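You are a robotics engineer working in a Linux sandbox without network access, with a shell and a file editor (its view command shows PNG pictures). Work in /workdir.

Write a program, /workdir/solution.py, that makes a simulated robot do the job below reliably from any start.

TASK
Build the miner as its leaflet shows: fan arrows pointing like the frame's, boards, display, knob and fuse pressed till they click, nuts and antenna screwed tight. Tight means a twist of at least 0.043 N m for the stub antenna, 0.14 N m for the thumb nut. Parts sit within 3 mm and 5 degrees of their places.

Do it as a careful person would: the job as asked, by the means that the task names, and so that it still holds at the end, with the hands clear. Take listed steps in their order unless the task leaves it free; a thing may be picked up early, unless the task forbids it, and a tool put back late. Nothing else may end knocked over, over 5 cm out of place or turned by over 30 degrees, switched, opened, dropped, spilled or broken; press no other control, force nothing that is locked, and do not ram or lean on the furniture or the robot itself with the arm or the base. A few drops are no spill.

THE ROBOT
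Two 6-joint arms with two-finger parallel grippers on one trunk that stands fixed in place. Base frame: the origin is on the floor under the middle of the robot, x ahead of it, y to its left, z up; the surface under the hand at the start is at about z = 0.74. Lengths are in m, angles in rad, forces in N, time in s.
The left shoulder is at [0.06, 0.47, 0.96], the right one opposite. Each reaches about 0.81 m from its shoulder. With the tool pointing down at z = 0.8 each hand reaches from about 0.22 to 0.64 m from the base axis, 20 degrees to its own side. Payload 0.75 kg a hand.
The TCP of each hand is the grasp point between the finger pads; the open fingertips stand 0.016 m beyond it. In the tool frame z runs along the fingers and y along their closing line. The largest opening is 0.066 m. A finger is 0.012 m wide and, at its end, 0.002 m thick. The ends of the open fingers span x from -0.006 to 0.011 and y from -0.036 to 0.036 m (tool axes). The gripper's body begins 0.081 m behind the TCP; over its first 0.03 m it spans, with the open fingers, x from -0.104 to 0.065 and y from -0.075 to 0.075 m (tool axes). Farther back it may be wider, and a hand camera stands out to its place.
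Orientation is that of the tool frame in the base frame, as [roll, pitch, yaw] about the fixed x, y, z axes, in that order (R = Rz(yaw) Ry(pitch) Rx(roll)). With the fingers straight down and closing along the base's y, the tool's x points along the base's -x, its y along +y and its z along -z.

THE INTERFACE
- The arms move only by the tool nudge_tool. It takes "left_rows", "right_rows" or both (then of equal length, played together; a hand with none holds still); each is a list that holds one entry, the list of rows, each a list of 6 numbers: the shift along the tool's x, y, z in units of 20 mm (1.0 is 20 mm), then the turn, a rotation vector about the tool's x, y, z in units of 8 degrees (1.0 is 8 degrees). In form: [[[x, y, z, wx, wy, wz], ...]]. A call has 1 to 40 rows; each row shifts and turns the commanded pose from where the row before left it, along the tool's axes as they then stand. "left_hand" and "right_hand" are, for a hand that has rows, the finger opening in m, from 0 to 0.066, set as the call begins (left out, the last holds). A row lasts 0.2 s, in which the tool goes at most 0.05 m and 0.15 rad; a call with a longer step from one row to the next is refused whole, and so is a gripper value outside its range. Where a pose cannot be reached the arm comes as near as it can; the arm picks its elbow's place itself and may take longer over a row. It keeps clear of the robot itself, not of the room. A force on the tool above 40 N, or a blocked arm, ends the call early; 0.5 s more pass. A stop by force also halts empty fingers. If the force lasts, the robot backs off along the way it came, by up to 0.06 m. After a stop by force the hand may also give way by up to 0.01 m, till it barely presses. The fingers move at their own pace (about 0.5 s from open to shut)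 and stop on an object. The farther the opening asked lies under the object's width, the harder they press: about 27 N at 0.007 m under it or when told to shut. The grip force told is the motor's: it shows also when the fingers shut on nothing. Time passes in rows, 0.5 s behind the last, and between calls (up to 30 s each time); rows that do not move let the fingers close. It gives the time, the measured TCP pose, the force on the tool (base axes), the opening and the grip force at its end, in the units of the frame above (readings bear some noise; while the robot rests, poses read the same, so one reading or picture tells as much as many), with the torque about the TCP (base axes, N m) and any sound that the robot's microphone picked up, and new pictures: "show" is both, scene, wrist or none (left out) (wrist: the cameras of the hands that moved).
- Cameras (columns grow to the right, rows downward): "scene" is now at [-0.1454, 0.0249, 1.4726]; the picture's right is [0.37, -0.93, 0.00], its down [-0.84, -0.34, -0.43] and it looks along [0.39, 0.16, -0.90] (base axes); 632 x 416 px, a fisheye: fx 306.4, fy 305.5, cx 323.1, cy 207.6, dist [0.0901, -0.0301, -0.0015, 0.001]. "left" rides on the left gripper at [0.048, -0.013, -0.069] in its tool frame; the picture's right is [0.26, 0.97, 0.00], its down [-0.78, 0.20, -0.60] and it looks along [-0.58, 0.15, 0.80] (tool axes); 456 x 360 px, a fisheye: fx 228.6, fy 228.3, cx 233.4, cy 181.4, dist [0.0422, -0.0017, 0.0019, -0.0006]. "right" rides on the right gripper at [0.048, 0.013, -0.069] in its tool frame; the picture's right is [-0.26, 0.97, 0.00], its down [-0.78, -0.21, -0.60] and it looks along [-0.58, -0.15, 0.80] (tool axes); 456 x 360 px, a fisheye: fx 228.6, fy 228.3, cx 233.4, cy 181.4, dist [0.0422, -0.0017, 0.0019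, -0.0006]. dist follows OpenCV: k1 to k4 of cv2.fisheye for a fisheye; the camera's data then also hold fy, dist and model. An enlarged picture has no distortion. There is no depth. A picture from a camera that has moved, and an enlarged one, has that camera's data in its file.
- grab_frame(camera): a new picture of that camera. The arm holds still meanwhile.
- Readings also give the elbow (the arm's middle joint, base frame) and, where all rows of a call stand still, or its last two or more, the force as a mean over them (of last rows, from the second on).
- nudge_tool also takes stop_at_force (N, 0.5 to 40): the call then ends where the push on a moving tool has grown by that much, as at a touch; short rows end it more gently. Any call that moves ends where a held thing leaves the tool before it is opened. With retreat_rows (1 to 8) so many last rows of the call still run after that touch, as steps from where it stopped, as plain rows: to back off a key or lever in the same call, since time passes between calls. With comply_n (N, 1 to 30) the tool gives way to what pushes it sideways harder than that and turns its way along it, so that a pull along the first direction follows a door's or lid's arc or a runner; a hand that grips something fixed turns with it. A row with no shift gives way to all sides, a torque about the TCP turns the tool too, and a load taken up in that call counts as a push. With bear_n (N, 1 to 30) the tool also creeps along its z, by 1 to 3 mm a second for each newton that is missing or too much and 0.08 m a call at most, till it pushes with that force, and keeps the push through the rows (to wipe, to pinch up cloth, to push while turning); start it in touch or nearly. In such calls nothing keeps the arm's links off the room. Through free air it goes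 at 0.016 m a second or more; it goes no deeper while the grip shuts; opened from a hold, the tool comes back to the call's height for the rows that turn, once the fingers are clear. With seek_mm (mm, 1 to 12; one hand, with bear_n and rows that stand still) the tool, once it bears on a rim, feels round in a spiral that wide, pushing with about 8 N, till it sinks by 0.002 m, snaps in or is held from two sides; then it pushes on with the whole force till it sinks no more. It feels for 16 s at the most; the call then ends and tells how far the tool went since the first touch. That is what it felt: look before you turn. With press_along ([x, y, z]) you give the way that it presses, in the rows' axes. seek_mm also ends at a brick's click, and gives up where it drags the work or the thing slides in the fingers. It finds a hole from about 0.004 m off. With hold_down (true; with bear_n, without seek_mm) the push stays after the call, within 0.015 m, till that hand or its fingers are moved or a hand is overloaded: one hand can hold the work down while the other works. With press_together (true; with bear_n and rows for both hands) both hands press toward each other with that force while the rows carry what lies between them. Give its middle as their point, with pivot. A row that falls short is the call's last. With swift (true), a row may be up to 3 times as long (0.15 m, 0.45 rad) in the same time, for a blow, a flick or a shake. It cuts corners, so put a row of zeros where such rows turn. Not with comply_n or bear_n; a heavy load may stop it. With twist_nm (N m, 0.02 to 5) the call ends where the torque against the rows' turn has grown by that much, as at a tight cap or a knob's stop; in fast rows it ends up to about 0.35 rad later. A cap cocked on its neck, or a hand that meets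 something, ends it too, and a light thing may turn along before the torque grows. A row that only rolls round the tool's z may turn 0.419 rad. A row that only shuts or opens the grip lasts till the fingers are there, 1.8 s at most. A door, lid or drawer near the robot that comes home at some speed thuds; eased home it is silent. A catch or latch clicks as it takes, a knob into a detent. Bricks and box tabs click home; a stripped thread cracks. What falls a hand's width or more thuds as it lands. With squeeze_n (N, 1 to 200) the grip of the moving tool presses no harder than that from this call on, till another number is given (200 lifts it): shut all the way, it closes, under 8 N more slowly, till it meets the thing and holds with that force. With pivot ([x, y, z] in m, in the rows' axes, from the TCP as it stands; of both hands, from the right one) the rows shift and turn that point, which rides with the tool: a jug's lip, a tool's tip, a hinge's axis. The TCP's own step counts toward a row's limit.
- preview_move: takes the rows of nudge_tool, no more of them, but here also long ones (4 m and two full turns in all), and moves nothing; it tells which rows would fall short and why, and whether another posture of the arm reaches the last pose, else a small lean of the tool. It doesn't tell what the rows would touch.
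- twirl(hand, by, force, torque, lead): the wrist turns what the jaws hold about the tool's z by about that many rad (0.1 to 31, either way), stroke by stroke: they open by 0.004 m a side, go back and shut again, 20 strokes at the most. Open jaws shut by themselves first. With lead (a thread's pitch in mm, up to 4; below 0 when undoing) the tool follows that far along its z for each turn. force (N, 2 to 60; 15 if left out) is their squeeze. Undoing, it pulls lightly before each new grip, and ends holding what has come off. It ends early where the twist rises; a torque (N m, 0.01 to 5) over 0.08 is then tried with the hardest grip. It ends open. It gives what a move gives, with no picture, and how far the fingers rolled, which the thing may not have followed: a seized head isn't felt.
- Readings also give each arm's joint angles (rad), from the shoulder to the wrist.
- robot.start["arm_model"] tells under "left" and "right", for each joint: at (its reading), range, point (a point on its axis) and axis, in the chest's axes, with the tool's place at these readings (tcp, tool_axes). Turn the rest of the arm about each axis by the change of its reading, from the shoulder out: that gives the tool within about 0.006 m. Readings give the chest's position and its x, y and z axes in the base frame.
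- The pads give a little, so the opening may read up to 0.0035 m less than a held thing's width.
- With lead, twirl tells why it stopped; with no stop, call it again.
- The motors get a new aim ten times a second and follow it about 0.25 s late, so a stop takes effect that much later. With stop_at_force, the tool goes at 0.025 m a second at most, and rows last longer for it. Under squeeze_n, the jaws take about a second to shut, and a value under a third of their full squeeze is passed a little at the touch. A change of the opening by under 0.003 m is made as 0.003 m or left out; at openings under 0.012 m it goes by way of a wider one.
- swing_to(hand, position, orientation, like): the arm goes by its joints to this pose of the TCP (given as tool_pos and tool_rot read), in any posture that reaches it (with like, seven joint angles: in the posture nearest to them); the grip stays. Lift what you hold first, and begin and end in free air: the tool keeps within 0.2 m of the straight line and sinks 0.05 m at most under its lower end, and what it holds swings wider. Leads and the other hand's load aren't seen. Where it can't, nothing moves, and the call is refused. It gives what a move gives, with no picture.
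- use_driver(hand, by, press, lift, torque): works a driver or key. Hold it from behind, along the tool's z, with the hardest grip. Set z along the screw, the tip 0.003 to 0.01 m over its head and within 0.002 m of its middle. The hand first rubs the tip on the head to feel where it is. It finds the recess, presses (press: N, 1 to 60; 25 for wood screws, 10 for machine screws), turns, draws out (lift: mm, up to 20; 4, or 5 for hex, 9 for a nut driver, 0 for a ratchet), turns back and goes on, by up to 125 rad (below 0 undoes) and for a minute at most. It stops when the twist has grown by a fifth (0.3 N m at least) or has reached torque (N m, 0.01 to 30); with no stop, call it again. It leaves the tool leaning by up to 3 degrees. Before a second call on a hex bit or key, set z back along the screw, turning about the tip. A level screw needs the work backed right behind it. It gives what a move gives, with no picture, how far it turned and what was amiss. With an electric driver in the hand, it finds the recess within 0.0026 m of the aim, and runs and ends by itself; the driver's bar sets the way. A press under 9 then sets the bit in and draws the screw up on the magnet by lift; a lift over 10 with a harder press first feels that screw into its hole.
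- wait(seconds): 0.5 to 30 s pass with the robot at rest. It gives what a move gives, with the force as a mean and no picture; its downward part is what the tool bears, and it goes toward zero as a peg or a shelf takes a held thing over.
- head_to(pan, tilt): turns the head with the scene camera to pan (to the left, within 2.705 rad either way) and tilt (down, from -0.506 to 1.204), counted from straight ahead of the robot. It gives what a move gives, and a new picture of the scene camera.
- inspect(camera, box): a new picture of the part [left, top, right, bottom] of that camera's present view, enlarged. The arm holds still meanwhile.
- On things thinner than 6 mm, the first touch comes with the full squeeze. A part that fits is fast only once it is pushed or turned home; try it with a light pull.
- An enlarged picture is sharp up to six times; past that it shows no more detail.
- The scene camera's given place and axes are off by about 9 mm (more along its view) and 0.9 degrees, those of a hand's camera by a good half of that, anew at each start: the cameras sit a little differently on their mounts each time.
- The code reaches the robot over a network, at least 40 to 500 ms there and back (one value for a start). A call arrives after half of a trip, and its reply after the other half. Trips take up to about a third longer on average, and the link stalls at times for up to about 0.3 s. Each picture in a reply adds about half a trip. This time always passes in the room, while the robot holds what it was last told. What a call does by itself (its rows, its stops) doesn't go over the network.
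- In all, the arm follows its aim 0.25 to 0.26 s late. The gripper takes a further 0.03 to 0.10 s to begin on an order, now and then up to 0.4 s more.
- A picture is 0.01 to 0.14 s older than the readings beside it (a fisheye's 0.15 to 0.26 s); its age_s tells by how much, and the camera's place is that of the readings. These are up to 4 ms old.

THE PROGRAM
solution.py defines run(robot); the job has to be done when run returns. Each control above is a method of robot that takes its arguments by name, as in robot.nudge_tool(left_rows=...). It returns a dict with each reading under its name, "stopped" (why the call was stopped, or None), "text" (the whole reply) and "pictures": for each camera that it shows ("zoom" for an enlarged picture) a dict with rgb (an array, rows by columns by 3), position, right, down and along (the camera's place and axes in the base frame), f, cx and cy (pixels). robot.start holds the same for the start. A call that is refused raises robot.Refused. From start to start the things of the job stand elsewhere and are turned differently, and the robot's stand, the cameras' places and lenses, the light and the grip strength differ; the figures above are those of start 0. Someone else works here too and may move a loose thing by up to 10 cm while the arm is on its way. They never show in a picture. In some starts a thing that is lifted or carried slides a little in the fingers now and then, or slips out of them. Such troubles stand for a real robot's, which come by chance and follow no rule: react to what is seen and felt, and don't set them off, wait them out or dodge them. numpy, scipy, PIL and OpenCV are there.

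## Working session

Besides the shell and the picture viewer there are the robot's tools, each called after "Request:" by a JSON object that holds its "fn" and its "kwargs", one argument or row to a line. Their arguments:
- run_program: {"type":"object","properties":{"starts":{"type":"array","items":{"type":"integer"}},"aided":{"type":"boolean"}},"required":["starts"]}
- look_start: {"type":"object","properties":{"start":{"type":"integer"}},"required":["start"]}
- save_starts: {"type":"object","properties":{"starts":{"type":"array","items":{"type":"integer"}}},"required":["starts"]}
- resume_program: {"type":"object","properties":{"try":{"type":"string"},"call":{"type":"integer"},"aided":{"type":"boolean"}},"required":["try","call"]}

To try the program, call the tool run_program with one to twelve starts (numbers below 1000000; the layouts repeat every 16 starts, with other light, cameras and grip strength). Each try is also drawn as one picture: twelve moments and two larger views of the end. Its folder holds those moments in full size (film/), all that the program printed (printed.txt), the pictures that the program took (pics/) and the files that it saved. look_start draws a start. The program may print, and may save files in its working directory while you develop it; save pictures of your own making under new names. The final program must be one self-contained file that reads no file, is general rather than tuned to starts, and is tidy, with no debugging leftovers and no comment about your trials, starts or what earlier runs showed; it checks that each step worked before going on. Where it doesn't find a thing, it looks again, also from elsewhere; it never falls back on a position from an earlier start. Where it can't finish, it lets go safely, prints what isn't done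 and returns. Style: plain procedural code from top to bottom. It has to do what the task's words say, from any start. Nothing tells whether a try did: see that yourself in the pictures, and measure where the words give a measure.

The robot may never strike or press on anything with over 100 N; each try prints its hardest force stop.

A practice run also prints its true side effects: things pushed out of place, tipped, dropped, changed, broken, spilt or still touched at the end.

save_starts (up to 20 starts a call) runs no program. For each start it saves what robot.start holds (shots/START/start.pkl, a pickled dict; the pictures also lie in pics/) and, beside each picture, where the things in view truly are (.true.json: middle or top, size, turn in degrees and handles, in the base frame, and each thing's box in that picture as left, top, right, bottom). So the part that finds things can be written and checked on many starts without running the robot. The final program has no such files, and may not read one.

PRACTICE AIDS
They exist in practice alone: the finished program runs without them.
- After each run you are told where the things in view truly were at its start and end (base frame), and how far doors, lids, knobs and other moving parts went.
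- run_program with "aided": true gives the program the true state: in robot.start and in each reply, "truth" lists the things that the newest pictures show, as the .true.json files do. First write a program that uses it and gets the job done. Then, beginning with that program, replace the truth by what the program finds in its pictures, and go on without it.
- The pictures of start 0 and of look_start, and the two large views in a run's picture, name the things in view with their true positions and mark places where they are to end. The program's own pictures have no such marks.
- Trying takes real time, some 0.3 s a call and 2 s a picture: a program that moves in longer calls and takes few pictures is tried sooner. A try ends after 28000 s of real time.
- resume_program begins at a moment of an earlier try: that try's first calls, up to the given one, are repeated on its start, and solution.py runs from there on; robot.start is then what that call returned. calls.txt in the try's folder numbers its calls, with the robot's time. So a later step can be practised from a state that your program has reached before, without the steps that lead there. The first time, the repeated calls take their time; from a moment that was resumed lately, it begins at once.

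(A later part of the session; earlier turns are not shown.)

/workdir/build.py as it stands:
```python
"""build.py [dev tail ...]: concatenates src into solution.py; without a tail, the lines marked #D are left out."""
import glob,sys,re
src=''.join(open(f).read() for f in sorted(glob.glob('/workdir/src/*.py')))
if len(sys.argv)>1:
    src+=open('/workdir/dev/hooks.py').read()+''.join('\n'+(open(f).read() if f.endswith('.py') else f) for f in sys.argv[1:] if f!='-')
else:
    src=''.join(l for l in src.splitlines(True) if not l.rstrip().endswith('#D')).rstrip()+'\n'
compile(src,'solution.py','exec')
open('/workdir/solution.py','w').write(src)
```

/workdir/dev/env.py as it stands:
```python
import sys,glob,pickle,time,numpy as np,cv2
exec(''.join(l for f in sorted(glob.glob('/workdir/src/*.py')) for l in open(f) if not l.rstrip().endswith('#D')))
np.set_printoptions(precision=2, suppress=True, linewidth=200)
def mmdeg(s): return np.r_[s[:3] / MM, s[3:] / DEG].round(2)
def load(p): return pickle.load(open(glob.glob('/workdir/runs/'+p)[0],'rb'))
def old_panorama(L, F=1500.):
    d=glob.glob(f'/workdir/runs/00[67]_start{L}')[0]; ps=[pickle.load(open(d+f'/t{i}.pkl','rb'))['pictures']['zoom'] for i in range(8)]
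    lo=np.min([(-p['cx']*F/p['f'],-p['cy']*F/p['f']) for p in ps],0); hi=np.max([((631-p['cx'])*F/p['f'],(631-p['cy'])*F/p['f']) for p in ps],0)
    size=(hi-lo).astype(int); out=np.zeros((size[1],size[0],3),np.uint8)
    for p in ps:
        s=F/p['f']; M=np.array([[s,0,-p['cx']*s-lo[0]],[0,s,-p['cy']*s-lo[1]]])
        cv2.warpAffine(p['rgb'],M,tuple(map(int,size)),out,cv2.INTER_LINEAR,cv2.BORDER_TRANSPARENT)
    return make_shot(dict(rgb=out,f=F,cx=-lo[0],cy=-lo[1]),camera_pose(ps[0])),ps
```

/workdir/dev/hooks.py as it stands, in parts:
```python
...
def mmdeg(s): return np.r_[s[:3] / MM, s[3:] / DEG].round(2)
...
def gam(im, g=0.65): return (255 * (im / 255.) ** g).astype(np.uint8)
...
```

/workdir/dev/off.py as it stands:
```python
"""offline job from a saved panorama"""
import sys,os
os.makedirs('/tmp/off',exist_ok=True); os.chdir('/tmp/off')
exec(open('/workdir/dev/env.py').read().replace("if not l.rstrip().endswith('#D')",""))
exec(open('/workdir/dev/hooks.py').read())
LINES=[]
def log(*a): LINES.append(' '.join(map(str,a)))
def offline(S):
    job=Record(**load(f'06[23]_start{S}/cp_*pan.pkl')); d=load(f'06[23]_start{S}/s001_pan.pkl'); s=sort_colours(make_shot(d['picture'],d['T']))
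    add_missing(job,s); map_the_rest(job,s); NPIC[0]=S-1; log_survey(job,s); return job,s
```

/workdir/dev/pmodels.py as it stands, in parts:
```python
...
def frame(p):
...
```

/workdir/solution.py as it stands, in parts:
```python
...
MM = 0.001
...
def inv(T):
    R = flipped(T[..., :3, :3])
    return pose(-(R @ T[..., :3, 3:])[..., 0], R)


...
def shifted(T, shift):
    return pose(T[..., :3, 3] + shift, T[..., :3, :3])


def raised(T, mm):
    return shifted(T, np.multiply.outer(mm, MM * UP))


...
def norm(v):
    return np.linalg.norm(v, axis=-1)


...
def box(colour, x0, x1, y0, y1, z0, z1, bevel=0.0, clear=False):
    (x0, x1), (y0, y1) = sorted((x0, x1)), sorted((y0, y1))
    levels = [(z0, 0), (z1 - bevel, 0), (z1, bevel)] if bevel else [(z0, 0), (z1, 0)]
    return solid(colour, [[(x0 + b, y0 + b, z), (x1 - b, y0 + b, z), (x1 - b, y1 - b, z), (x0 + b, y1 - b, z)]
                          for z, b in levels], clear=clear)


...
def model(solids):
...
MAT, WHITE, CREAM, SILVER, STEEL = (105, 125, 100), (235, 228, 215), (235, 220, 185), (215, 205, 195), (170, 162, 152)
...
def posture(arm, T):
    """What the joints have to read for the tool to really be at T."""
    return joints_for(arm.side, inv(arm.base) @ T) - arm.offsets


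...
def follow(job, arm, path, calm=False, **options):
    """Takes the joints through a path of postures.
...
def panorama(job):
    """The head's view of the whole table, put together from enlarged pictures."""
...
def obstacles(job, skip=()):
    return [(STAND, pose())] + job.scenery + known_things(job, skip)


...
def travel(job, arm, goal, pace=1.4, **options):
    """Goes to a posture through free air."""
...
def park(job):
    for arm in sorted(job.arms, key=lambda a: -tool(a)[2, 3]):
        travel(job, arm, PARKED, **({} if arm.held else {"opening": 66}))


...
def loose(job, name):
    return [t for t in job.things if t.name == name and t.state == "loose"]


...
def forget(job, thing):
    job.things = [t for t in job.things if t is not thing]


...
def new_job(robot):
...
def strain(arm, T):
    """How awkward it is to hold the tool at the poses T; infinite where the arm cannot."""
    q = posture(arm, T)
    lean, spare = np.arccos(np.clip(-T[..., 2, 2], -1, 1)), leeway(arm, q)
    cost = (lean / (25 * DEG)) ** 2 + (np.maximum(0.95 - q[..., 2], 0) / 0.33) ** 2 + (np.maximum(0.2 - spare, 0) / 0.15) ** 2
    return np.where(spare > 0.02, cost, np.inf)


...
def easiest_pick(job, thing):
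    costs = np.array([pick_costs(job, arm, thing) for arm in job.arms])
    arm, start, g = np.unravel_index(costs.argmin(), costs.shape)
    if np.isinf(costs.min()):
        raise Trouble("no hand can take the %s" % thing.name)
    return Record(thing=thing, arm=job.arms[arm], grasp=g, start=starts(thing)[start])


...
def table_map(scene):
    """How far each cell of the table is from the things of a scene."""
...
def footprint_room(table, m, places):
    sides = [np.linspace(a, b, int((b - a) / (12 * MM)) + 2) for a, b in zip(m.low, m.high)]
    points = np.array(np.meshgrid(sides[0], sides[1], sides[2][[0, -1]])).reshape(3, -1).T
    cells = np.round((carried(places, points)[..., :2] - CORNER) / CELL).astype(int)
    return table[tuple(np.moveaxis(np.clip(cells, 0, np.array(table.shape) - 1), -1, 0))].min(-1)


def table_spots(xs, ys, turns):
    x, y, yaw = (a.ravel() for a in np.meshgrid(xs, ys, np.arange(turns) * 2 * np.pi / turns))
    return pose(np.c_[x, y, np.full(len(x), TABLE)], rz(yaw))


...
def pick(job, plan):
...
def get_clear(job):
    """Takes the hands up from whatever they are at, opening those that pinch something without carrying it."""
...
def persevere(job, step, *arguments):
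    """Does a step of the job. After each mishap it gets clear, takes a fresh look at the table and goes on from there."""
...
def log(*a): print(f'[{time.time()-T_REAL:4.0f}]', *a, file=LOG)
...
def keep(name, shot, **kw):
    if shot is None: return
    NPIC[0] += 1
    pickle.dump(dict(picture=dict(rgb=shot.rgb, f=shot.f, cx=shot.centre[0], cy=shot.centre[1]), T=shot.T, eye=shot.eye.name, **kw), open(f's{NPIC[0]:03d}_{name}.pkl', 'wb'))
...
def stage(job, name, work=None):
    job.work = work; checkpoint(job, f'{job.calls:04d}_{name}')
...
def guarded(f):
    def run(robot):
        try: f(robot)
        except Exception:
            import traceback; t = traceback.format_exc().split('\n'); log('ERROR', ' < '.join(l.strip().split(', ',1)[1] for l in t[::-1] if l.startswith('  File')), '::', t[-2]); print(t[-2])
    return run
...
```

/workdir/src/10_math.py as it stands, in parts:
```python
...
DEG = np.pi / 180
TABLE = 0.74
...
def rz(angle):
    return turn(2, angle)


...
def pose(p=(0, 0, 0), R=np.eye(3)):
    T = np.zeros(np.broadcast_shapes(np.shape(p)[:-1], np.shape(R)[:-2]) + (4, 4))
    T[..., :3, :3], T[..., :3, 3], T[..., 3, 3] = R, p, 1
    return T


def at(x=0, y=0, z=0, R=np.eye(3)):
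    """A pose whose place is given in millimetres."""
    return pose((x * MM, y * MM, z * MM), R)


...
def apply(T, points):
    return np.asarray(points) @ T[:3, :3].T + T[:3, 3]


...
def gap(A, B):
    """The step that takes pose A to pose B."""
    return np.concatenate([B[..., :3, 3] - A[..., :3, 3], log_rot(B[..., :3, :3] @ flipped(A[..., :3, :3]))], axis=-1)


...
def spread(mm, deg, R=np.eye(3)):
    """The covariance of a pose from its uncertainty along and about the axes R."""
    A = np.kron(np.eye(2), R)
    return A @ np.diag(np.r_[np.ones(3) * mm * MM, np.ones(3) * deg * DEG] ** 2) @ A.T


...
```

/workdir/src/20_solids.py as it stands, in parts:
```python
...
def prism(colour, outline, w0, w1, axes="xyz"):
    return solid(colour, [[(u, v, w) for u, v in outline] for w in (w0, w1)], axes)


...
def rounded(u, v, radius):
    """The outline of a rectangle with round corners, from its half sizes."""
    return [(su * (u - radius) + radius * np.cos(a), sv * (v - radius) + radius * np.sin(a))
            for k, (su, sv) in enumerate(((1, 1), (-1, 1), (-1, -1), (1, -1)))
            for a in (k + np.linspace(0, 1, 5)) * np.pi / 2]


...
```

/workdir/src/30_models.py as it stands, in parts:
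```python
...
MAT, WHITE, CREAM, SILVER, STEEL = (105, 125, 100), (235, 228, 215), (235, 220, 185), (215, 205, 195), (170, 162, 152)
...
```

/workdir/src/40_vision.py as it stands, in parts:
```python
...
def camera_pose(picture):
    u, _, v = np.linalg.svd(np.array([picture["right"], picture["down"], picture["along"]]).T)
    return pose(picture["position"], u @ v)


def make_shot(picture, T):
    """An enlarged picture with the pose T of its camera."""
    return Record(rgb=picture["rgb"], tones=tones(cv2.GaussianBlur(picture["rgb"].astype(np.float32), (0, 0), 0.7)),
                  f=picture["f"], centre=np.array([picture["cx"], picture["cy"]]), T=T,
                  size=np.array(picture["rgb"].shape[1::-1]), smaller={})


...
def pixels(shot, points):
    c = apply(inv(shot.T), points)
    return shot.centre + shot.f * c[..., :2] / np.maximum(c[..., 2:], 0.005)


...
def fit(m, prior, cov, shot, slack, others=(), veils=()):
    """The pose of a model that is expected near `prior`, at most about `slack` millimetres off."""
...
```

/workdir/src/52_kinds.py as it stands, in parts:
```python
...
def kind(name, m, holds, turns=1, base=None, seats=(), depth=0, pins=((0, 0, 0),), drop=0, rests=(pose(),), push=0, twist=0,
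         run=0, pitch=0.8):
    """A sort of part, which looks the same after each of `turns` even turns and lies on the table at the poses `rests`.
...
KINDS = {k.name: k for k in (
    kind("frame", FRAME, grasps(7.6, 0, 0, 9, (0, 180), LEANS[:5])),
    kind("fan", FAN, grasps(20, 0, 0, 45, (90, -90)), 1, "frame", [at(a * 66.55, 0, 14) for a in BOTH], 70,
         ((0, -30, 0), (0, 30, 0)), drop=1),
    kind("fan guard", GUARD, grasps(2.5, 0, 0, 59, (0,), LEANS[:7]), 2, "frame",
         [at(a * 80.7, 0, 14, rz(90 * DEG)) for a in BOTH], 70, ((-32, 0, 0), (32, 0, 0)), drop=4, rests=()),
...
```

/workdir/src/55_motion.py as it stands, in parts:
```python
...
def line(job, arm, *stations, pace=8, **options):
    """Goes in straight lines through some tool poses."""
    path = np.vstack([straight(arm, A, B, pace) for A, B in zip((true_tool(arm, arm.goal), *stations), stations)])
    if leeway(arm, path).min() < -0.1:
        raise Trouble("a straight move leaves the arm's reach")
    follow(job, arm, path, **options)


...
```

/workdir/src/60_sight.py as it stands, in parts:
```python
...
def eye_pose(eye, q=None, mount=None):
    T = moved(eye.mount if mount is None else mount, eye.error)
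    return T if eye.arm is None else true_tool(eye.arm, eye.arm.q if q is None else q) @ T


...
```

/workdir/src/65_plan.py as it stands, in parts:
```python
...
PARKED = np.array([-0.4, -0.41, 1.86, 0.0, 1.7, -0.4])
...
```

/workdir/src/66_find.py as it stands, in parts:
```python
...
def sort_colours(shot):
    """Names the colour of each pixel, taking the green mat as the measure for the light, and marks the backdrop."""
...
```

```bash
cd /workdir && cat > dev/t_drop.py <<'E'

def drop(job, thing, rng):
    plan = easiest_pick(job, thing); arm = plan.arm
    pick(job, plan)
    spots = table_spots(np.arange(0.27, 0.6, 0.02), np.arange(-0.5, 0.5, 0.02), 8)
    room = footprint_room(table_map(obstacles(job)), thing.model, spots)
    T = raised(spots, rng.uniform(50, 130)) @ inv(arm.grip)
    cost = strain(arm, T) - np.minimum(room, 70 * MM) / (10 * MM) + rng.uniform(0, 1, len(T))
    n = cost.argmin()
    travel(job, arm, posture(arm, shifted(T[n], (0, arm.side * 0.03, 0))), pace=1.0)
    arm.held = None; forget(job, thing)
    follow(job, arm, posture(arm, np.array([shifted(T[n], (0, arm.side * s, 0)) for s in (0.025, 0.015, 0, -0.015, -0.02)])), opening=arm.width + 8)
    s = norm(thing.model.high - thing.model.low) / MM / 2
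    job.scenery.append((model([box(WHITE, -s, s, -s, s, 0, 20)]), spots[n]))
    log('DROPPED', thing.name, T[n][:3, 3]); job.dropped.append((thing.name, T[n][:3, 3]))

def run(robot):
    job = new_job(robot); job.dropped = []
    persevere(job, get_ready)
    persevere(job, set_up_frame)
    rng = np.random.default_rng(int(os.getcwd().split('start')[-1]))
    for name in ('hash board', 'fan guard', 'fan', 'deck', 'control board', 'hash board', 'side panel', 'bus bar', 'fan', 'thumb nut', 'display', 'knob', 'antenna', 'fuse', 'thumb nut', 'bus bar'):
        for thing in loose(job, name):
            try:
                drop(job, thing, rng); break
            except Trouble as t:
                log('TROUBLE', t); get_clear(job)
    park(job)
    shot = panorama(job); keep('pan', shot); cv2.imwrite('pan.jpg', shot.rgb[..., ::-1])
    pickle.dump(job.robot.wait(seconds=0.5).get('truth'), open('truth.pkl', 'wb')); job.calls += 1
    stage(job, 'dropped')
run = guarded(run)
E
python3 build.py dev/t_drop.py && tail -3 solution.py
```

```text
    pickle.dump(job.robot.wait(seconds=0.5).get('truth'), open('truth.pkl', 'wb')); job.calls += 1
    stage(job, 'dropped')
run = guarded(run)
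```

Request:
{"fn": "run_program", "kwargs": {
  "starts": [81,82,83,87],
  "aided": true
}}

```text
start 81: the program ran to its end; ended at 780 s after 314 calls; force stops 0; side effects: none; picture: runs/070_start81/film.png
truly, at the start (base frame, m): miner frame middle [0.464, -0.045, 0.786], turned -47.0 degrees; case fan middle [0.278, 0.193, 0.77], turned 158.0 degrees; case fan middle [0.326, 0.386, 0.77], turned 111.0 degrees; fan guard middle [0.443, 0.18, 0.78], turned -101.0 degrees; fan guard middle [0.471, 0.175, 0.78], turned -101.0 degrees; copper bus bar middle [0.456, -0.37, 0.744], turned 20.0 degrees; copper bus bar middle [0.29, -0.539, 0.744], turned 178.0 degrees; side panel middle [0.498, 0.17, 0.784], turned -101.0 degrees; side panel middle [0.526, 0.165, 0.784], turned -101.0 degrees; top deck middle [0.274, -0.244, 0.76], turned -59.0 degrees; hash board middle [0.239, 0.076, 0.78], turned -117.0 degrees; hash board middle [0.271, 0.06, 0.78], turned -117.0 degrees; hash board middle [0.303, 0.044, 0.78], turned -117.0 degrees; thumb nut middle [0.527, -0.167, 0.746], turned 77.0 degrees; thumb nut middle [0.462, -0.469, 0.746], turned -149.0 degrees; control board middle [0.601, -0.346, 0.748], turned -150.0 degrees
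truly, at the end (base frame, m): miner frame middle [0.35, -0.06, 0.786], turned -120.0 degrees; case fan middle [0.317, 0.314, 0.77], turned 91.0 degrees; case fan middle [0.596, 0.353, 0.77], turned 180.0 degrees; fan guard middle [0.496, 0.312, 0.741], turned -180.0 degrees; fan guard middle [0.466, 0.176, 0.78], turned -100.0 degrees; copper bus bar middle [0.459, -0.15, 0.744], turned 136.0 degrees; copper bus bar middle [0.28, -0.528, 0.744], turned -135.0 degrees; side panel middle [0.298, 0.254, 0.741], turned 0.0 degrees; side panel middle [0.521, 0.166, 0.784], turned -100.0 degrees; top deck middle [0.6, -0.524, 0.754], turned -135.0 degrees; hash board middle [0.567, 0.487, 0.747], turned 67.0 degrees; hash board middle [0.321, 0.567, 0.747], turned -172.0 degrees; hash board middle [0.301, 0.047, 0.78], turned -116.0 degrees; thumb nut middle [0.461, -0.385, 0.746], turned 121.0 degrees; thumb nut middle [0.459, -0.252, 0.746], turned 1.0 degrees; control board middle [0.539, -0.308, 0.748], turned 136.0 degrees
AttributeError: 'types.SimpleNamespace' object has no attribute 'eye'

start 82: the program ran to its end; ended at 850 s after 343 calls; force stops 0; side effects: none; picture: runs/070_start82/film.png
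truly, at the start (base frame, m): miner frame middle [0.406, -0.043, 0.786], turned -93.0 degrees; case fan middle [0.476, 0.355, 0.77], turned -148.0 degrees; case fan middle [0.592, 0.243, 0.77], turned 85.0 degrees; fan guard middle [0.377, 0.181, 0.78], turned -77.0 degrees; fan guard middle [0.404, 0.187, 0.78], turned -77.0 degrees; copper bus bar middle [0.293, -0.101, 0.744], turned 2.0 degrees; copper bus bar middle [0.305, -0.517, 0.744], turned -58.0 degrees; side panel middle [0.432, 0.193, 0.784], turned -77.0 degrees; side panel middle [0.459, 0.199, 0.784], turned -77.0 degrees; top deck middle [0.536, -0.345, 0.761], turned 19.0 degrees; hash board middle [0.223, 0.143, 0.78], turned -77.0 degrees; hash board middle [0.258, 0.151, 0.78], turned -77.0 degrees; hash board middle [0.293, 0.159, 0.78], turned -77.0 degrees; thumb nut middle [0.387, -0.235, 0.746], turned 87.0 degrees; thumb nut middle [0.494, 0.003, 0.746], turned -164.0 degrees; control board middle [0.362, -0.253, 0.757], turned -178.0 degrees
truly, at the end (base frame, m): miner frame middle [0.298, 0.021, 0.786], turned 15.0 degrees; case fan middle [0.371, 0.512, 0.77], turned -136.0 degrees; case fan middle [0.371, 0.4, 0.75], turned 148.0 degrees; fan guard middle [0.277, 0.376, 0.741], turned -133.0 degrees; fan guard middle [0.401, 0.188, 0.78], turned -77.0 degrees; copper bus bar middle [0.268, -0.126, 0.744], turned 136.0 degrees; copper bus bar middle [0.425, -0.105, 0.744], turned 90.0 degrees; side panel middle [0.224, 0.511, 0.741], turned -89.0 degrees; side panel middle [0.455, 0.2, 0.784], turned -77.0 degrees; top deck middle [0.509, -0.526, 0.754], turned -135.0 degrees; hash board middle [0.607, 0.499, 0.747], turned 81.0 degrees; hash board middle [0.559, 0.402,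 0.747], turned -162.0 degrees; hash board middle [0.292, 0.161, 0.78], turned -77.0 degrees; thumb nut middle [0.348, -0.106, 0.746], turned 87.0 degrees; thumb nut middle [0.486, 0.075, 0.746], turned -124.0 degrees; control board middle [0.292, -0.245, 0.748], turned 1.0 degrees
AttributeError: 'types.SimpleNamespace' object has no attribute 'eye'

start 83: the program ran to its end; ended at 779 s after 313 calls; force stops 0; side effects: none; picture: runs/070_start83/film.png
truly, at the start (base frame, m): miner frame middle [0.426, 0.095, 0.786], turned 28.0 degrees; case fan middle [0.433, 0.546, 0.77], turned -71.0 degrees; case fan middle [0.563, 0.434, 0.77], turned -16.0 degrees; fan guard middle [0.434, 0.285, 0.78], turned -79.0 degrees; fan guard middle [0.462, 0.29, 0.78], turned -79.0 degrees; copper bus bar middle [0.422, -0.416, 0.744], turned 43.0 degrees; copper bus bar middle [0.567, -0.178, 0.744], turned -53.0 degrees; side panel middle [0.489, 0.295, 0.784], turned -79.0 degrees; side panel middle [0.517, 0.301, 0.784], turned -79.0 degrees; top deck middle [0.372, -0.371, 0.763], turned -168.0 degrees; hash board middle [0.202, 0.307, 0.78], turned -96.0 degrees; hash board middle [0.238, 0.303, 0.78], turned -96.0 degrees; hash board middle [0.274, 0.3, 0.78], turned -96.0 degrees; thumb nut middle [0.492, -0.023, 0.746], turned -169.0 degrees; control board middle [0.437, -0.131, 0.75], turned -67.0 degrees; display module middle [0.63, -0.198, 0.744], turned 19.0 degrees
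truly, at the end (base frame, m): miner frame middle [0.323, 0.04, 0.786], turned 16.0 degrees; case fan middle [0.469, 0.51, 0.77], turned -180.0 degrees; case fan middle [0.587, 0.451, 0.77], turned 180.0 degrees; fan guard middle [0.493, 0.135, 0.741], turned 0.0 degrees; fan guard middle [0.456, 0.29, 0.78], turned -78.0 degrees; copper bus bar middle [0.397, -0.438, 0.746], turned 54.0 degrees; copper bus bar middle [0.554, -0.249, 0.746], turned 158.0 degrees; side panel middle [0.347, 0.352, 0.743], turned 90.0 degrees; side panel middle [0.509, 0.301, 0.784], turned -78.0 degrees; top deck middle [0.588, -0.53, 0.754], turned 90.0 degrees; hash board middle [0.346, 0.541, 0.747], turned 124.0 degrees; hash board middle [0.307, 0.228, 0.756], turned -132.0 degrees; hash board middle [0.287, 0.302, 0.78], turned -96.0 degrees; thumb nut middle [0.55, -0.049, 0.746], turned -172.0 degrees; thumb nut middle [0.418, -0.336, 0.746], turned 69.0 degrees; control board middle [0.312, -0.509, 0.748], turned 134.0 degrees
AttributeError: 'types.SimpleNamespace' object has no attribute 'eye'

start 87: the program ran to its end; ended at 931 s after 351 calls; force stops 0; side effects: none; picture: runs/070_start87/film.png
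truly, at the start (base frame, m): miner frame middle [0.509, 0.061, 0.786], turned -78.0 degrees; case fan middle [0.316, 0.42, 0.77], turned -42.0 degrees; case fan middle [0.406, 0.507, 0.77], turned 30.0 degrees; fan guard middle [0.446, 0.312, 0.78], turned -104.0 degrees; fan guard middle [0.473, 0.305, 0.78], turned -104.0 degrees; copper bus bar middle [0.414, 0.018, 0.744], turned 1.0 degrees; copper bus bar middle [0.403, -0.427, 0.744], turned -75.0 degrees; side panel middle [0.5, 0.298, 0.784], turned -104.0 degrees; side panel middle [0.527, 0.291, 0.784], turned -104.0 degrees; top deck middle [0.483, -0.195, 0.766], turned -98.0 degrees; hash board middle [0.253, 0.207, 0.78], turned -87.0 degrees; hash board middle [0.289, 0.209, 0.78], turned -87.0 degrees; hash board middle [0.325, 0.211, 0.78], turned -87.0 degrees; thumb nut middle [0.353, 0.115, 0.746], turned 177.0 degrees; control board middle [0.368, 0.043, 0.748], turned 101.0 degrees; display module middle [0.562, -0.336, 0.744], turned 92.0 degrees
truly, at the end (base frame, m): miner frame middle [0.275, -0.003, 0.786], turned 75.0 degrees; case fan middle [0.306, 0.408, 0.75], turned 144.0 degrees; case fan middle [0.644, 0.389, 0.75], turned 128.0 degrees; fan guard middle [0.488, 0.107, 0.741], turned 180.0 degrees; fan guard middle [0.472, 0.305, 0.78], turned -104.0 degrees; copper bus bar middle [0.387, 0.046, 0.744], turned -179.0 degrees; copper bus bar middle [0.564, -0.235, 0.744], turned -135.0 degrees; side panel middle [0.466, 0.501, 0.741], turned 113.0 degrees; side panel middle [0.526, 0.292, 0.784], turned -104.0 degrees; top deck middle [0.583, -0.537, 0.754], turned 180.0 degrees; hash board middle [0.643, 0.495, 0.747], turned 112.0 degrees; hash board middle [0.23,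 0.296, 0.747], turned 13.0 degrees; hash board middle [0.324, 0.212, 0.78], turned -86.0 degrees; thumb nut middle [0.267, -0.232, 0.746], turned 138.0 degrees; thumb nut middle [0.386, 0.127, 0.746], turned -136.0 degrees; control board middle [0.303, -0.531, 0.748], turned 138.0 degrees
AttributeError: 'types.SimpleNamespace' object has no attribute 'eye'
```

```bash
cd /workdir; ls runs/070_start81/pics | tail -18 | tr '\n' ' '; cat runs/070_start81/pics/$(ls runs/070_start81/pics | grep json | grep -v true | tail -1); ls runs/070_start81 | grep cp_; grep -h "DROPPED\|TROUBLE" runs/070_start81/log.txt | cut -c1-70 | tr '\n' ';'
```

```text
335_zoom.json 335_zoom.png 346_zoom.json 346_zoom.png 347_zoom.json 347_zoom.png 348_zoom.json 348_zoom.png 349_zoom.json 349_zoom.png 350_zoom.json 350_zoom.png 351_zoom.json 351_zoom.png 352_zoom.json 352_zoom.png 353_zoom.json 353_zoom.png {"position": [-0.1237, 0.0, 1.4899], "right": [0.001, -1.0, 0.0], "down": [-0.7846, -0.0008, -0.62], "along": [0.62, 0.0006, -0.7846], "f": 1102.6, "cx": -339.1, "cy": 174.7, "age_s": 0.184}cp_0077_ready.pkl
cp_0118_frame.pkl
[ 247] DROPPED hash board [0.52 0.47 0.89];[ 257] DROPPED fan guard [0.49 0.32 0.93];[ 264] DROPPED fan [0.31 0.28 0.93];[ 274] DROPPED deck [ 0.61 -0.52  0.89];[ 283] DROPPED control board [ 0.54 -0.29  0.83];[ 292] DROPPED hash board [0.32 0.48 0.88];[ 305] DROPPED side panel [0.29 0.18 0.94];[ 314] DROPPED bus bar [ 0.45 -0.12  0.86];[ 323] DROPPED fan [0.59 0.32 0.92];[ 338] DROPPED thumb nut [ 0.45 -0.36  0.89];[ 350] DROPPED display [ 0.27 -0.3   0.83];[ 358] DROPPED knob [ 0.27 -0.22  0.83];[ 358] TROUBLE no hand can take the antenna;[ 367] DROPPED fuse [ 0.5  -0.02  0.81];[ 377] DROPPED thumb nut [ 0.45 -0.22  0.83];[ 384] DROPPED bus bar [ 0.27 -0.5   0.86];
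```

```bash
cd /workdir && cat > dev/fallen.py <<'E'
"""offline jobs with fallen parts (run 070)"""
exec(open('/workdir/dev/off.py').read())
import json
def pan_of(d, job):
    fs=sorted(glob.glob(d+'/pics/*_zoom.png'), key=lambda f:int(os.path.basename(f).split('_')[0]))[-8:]
    ps=[dict(json.load(open(f[:-3]+'json')), rgb=cv2.imread(f)[...,::-1].copy()) for f in fs]
    it=iter(ps)
    global shoot; old=shoot
    shoot=lambda job,eye,pts,m: (lambda p: make_shot(p, eye_pose(eye, None, camera_pose(p))))(next(it))
    s=panorama(job); shoot=old; return s
def fallen_job(S, run='070'):
    d=f'/workdir/runs/{run}_start{S}'
    job=Record(**load(f'{run}_start{S}/cp_*frame.pkl'))
    for t in job.things:
        if t.kind: t.kind=KINDS[t.name]; t.model=t.kind.model
    for a in job.arms: a.q=a.goal=PARKED.copy()
    return job, sort_colours(pan_of(d, job))
E
python3 - <<'E'
exec(open('/workdir/dev/fallen.py').read())
ims=[]
for S in (81,82,83,87):
    job,s=fallen_job(S); cv2.imwrite(f'/tmp/off/f{S}.png', s.rgb[...,::-1]); print(s.size)
    ims.append(cv2.resize(gam(s.rgb[280:880,250:2150],0.8),None,fx=0.84,fy=0.84,interpolation=cv2.INTER_AREA))
cv2.imwrite('/workdir/dev/m1.jpg',np.vstack(ims[:2])[...,::-1]); cv2.imwrite('/workdir/dev/m2.jpg',np.vstack(ims[2:])[...,::-1])
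E
```

```text
[2377 1080]
[2361 1075]
[2353 1075]
[2373 1069]
```

View /workdir/dev/m1.jpg

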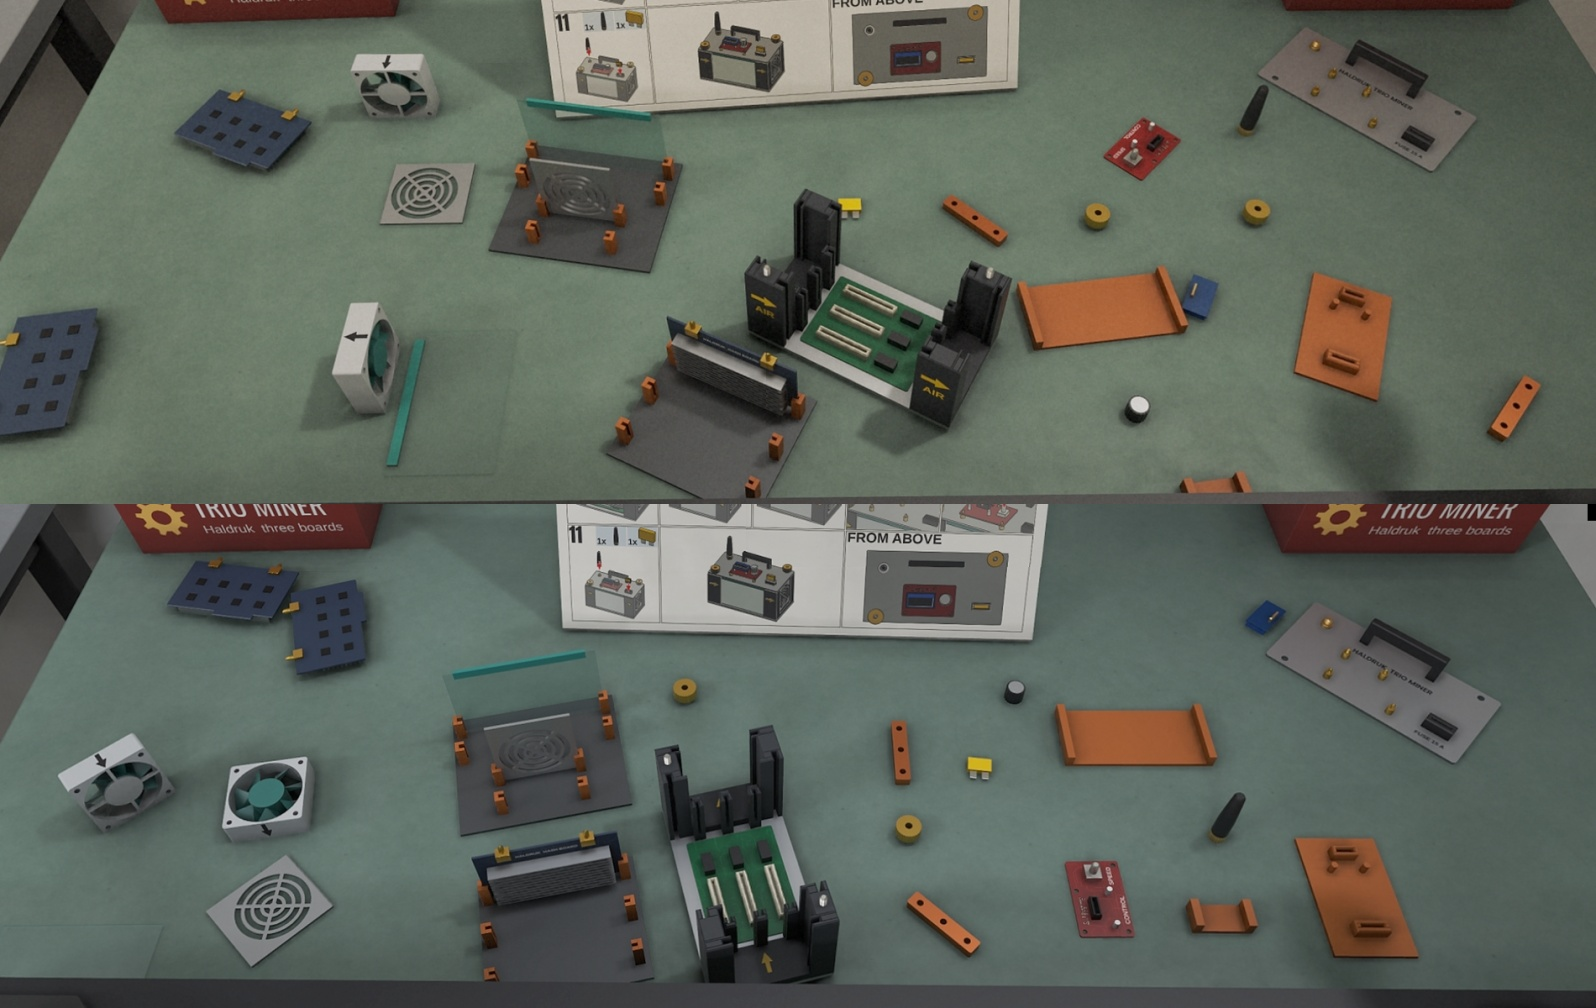

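View /workdir/dev/m2.jpg

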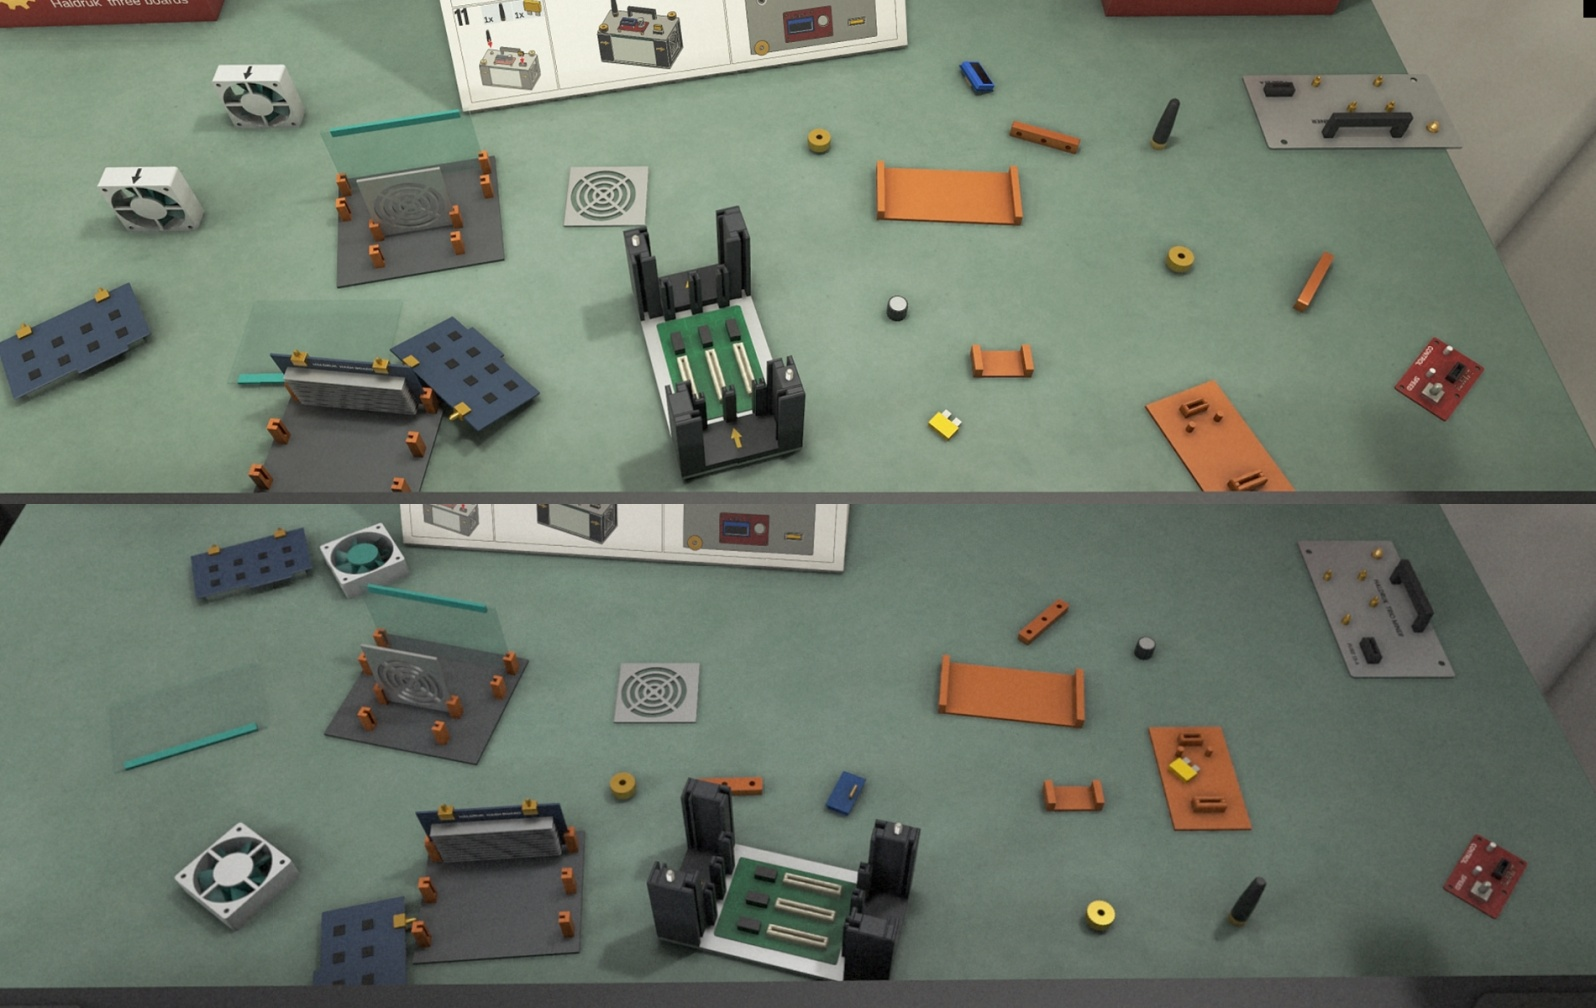

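```bash
cd /workdir && python3 - <<'E'
exec(open('/workdir/dev/fallen.py').read())
def rect(s,T,w,h,k=5):
    g=np.mgrid[h/2:-h/2:-1/k,-w/2:w/2:1/k]; P=np.stack([g[1],g[0],0*g[0]],-1)*MM
    return cv2.remap(s.rgb,pixels(s,apply(T,P)).astype(np.float32),None,cv2.INTER_CUBIC)
PL=model([box(SILVER,-32.5,32.5,-34.5,34.5,0,2.5)]); FF=model([prism(WHITE,rounded(30,30,3),0,20)])
ims=[]
for S,m,xy,z in ((81,PL,(0.496,0.312),2.5),(82,PL,(0.277,0.376),2.5),(83,PL,(0.493,0.135),2.5),(82,FF,(0.371,0.4),20),(87,FF,(0.306,0.408),20)):
    job,s=fallen_job(S)
    fs=[fit(m,pose((*xy,TABLE),rz(a*DEG)),spread((10,10,1),(.3,.3,6)),s,25) for a in range(0,180,10)]
    f=max(fs,key=lambda f:f.score); print(S,mmdeg(gap(pose(),f.T)),f.score)
    im=gam(rect(s,f.T@at(z=z),76,76,4),0.8).copy()
    for t in range(-30,31,10): cv2.line(im,(152+4*t,148),(152+4*t,156),(255,0,0)); cv2.line(im,(148,152+4*t),(156,152+4*t),(255,0,0))
    ims.append(im)
cv2.imwrite('/workdir/dev/m.jpg',np.hstack(ims)[...,::-1])
E
```

```text
81 [488.81 310.04 739.92  -0.11  -0.09   0.16] 0.7712627813553536
82 [282.94 374.29 739.96   0.06  -0.09  46.37] 0.902192492170558
83 [ 493.    133.24  739.32    0.15   -0.17 -179.95] 0.8162549483472256
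82 [ 376.95  396.86  740.45    0.17    0.21 -170.28] 0.7807072273595806
87 [306.38 411.85 740.95  -0.15  -0.31 144.85] 0.7768493708977569
```

View /workdir/dev/m.jpg

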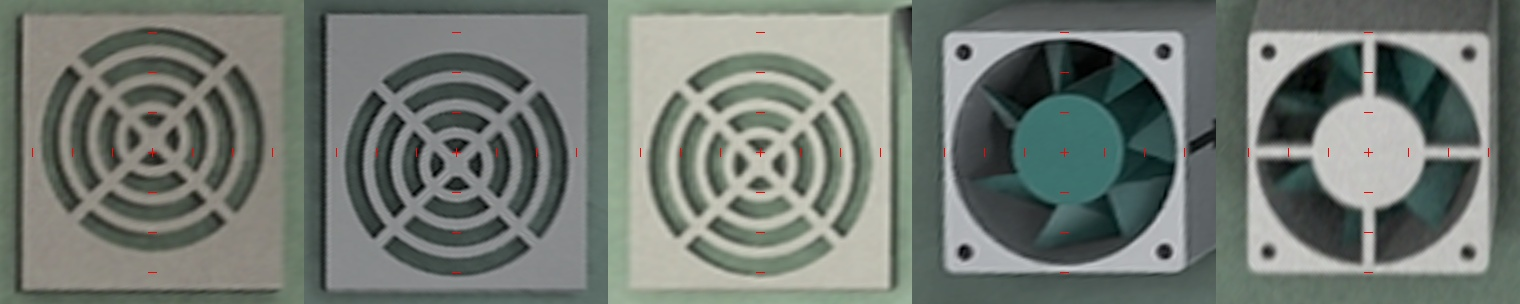

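```bash
cd /workdir && cp -r src /tmp/src_069 && sed -n '/^def spot/,/^def arrow/p;/^def model/,$p' src/20_solids.py && sed -n '/^def true_tool/,$p' src/50_kin.py && cat dev/det.py dev/all.sh
```

```text
def spot(colour, u, v, w, radius, axes="xyz"):
    """A hole or a round mark in a face."""
    return lathe(colour, u, v, [(w - 0.03, radius), (w + 0.03, radius)], axes)


def arrow(colour, u, v, w, length, shaft, head, barb, axes="xyz"):
def model(solids):
    m = Record(solids=solids)
    for name in ("starts", "ends", "face_a", "face_b", "corners"):
        setattr(m, name, np.vstack([getattr(s, name) for s in solids]))
    m.sharp = (m.face_a * m.face_b).sum(1) < 0.87
    m.edge_owner = np.repeat(np.arange(len(solids)), [len(s.starts) for s in solids])
    m.first = np.cumsum([0] + [len(s.corners) for s in solids])[:-1]
    m.low, m.high = m.corners.min(0), m.corners.max(0)
    m.middle = (m.low + m.high) / 2
    m.outline = np.array(np.meshgrid(*zip(m.low, m.high))).reshape(3, -1).T
    low, high = np.minimum.reduceat(m.corners, m.first), np.maximum.reduceat(m.corners, m.first)
    bulky = (high - low).min(1) > 0.1 * MM
    m.painted = ~bulky[m.edge_owner, None] * np.eye(3)[(high - low).argmin(1)][m.edge_owner]
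    m.centres, m.halves = (low + high)[bulky] / 2, (high - low)[bulky] / 2
    return m


def dotted(m, step):
    """Points along a model's sharp edges, about `step` millimetres apart."""
    points = np.vstack([np.linspace(a, b, int(norm(b - a) / (step * MM)) + 2)
                        for a, b in zip(m.starts[m.sharp], m.ends[m.sharp])])
    return points[np.unique(np.round(points / (0.5 * step * MM)), axis=0, return_index=True)[1]]


def placed(m, T):
    """The solids of a model, carried to the pose T."""
    R = T[:3, :3]
    return [Record(colour=s.colour, clear=s.clear, corners=apply(T, s.corners), starts=apply(T, s.starts),
                   ends=apply(T, s.ends), normals=s.normals @ R.T, offsets=s.offsets + s.normals @ R.T @ T[:3, 3],
                   face_a=s.face_a @ R.T, face_b=s.face_b @ R.T) for s in m.solids]


def true_tool(arm, q):
    """Where the tool really is when the joints read q."""
    return arm.base @ tool_at(arm.side, q + arm.offsets)


def posture(arm, T):
    """What the joints have to read for the tool to really be at T."""
    return joints_for(arm.side, inv(arm.base) @ T) - arm.offsets


def leeway(arm, q):
    """How far a posture is from the nearest limit, in radians; below zero it is out of reach."""
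    both = np.minimum(q, q + arm.offsets), np.maximum(q, q + arm.offsets)
    return np.minimum(both[0] - LOWEST_JOINTS, HIGHEST_JOINTS - both[1]).min(-1)


def sag(side, q):
    """How far shoulder and elbow hang below their command."""
    elbow, wrist, T = linkage(side, q)
    load, hang = (wrist + T[..., :3, 3]) / 2, np.zeros(np.shape(q))
    hang[..., 1] = SAG[0] * norm((load - shoulder(side))[..., :2])
    hang[..., 2] = SAG[1] * norm((load - elbow)[..., :2])
    return hang


def pointing_down(yaw, lean=0.0):
    """The tool's axes with its x toward `yaw` and its fingers leaning toward its x."""
    return rz(yaw) @ rx(np.pi) @ ry(lean)


exec(open('/workdir/dev/off.py').read())
TR=pickle.load(open('/workdir/dev/truth.pkl','rb'))
NAMES={'miner frame':'frame','case fan':'fan','copper bus bar':'bus bar','top deck':'deck','thumb nut':'thumb nut','control board':'control board','display module':'display'}
for L in map(int,sys.argv[1:]):
    t=time.time(); LINES.clear(); job,s=offline(L); bad=[]; t=time.time()-t
    for tt in TR[L%16]:
        n=NAMES.get(tt['name']); c=[x.T for x in loose(job,n)]
        if c:
            T=min(c,key=lambda T:norm(T[:2,3]-tt['centre'][:2])); d=norm(T[:2,3]-tt['centre'][:2])/MM; y=wrap(heading(T)-tt['yaw']*DEG)/DEG
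            if d>40 or (abs(y)>10 and n not in('thumb nut','bus bar')): bad.append((n,round(d),round(y)))
    open(f'/tmp/det{L}.txt','w').write('\n'.join(LINES)+'\n'); line=LINES[-1]
    pickle.dump(vars(job),open(f'/tmp/off/job{L}.pkl','wb')); before=[(x,x.T) for x in job.things]; t2=time.time(); check_known(job,s)
    print(L,round(t),round(time.time()-t2),line[16:],'bad',bad,'changed',[x.name for x,T in before if x.T is not T or not any(x is y for y in job.things)])
#!/bin/bash
# all.sh script first last: runs on two cores
export OMP_NUM_THREADS=1 OPENBLAS_NUM_THREADS=1
seq $2 $3 | xargs -P2 -n4 python3 /workdir/dev/$1 2>&1 | sort -n
```

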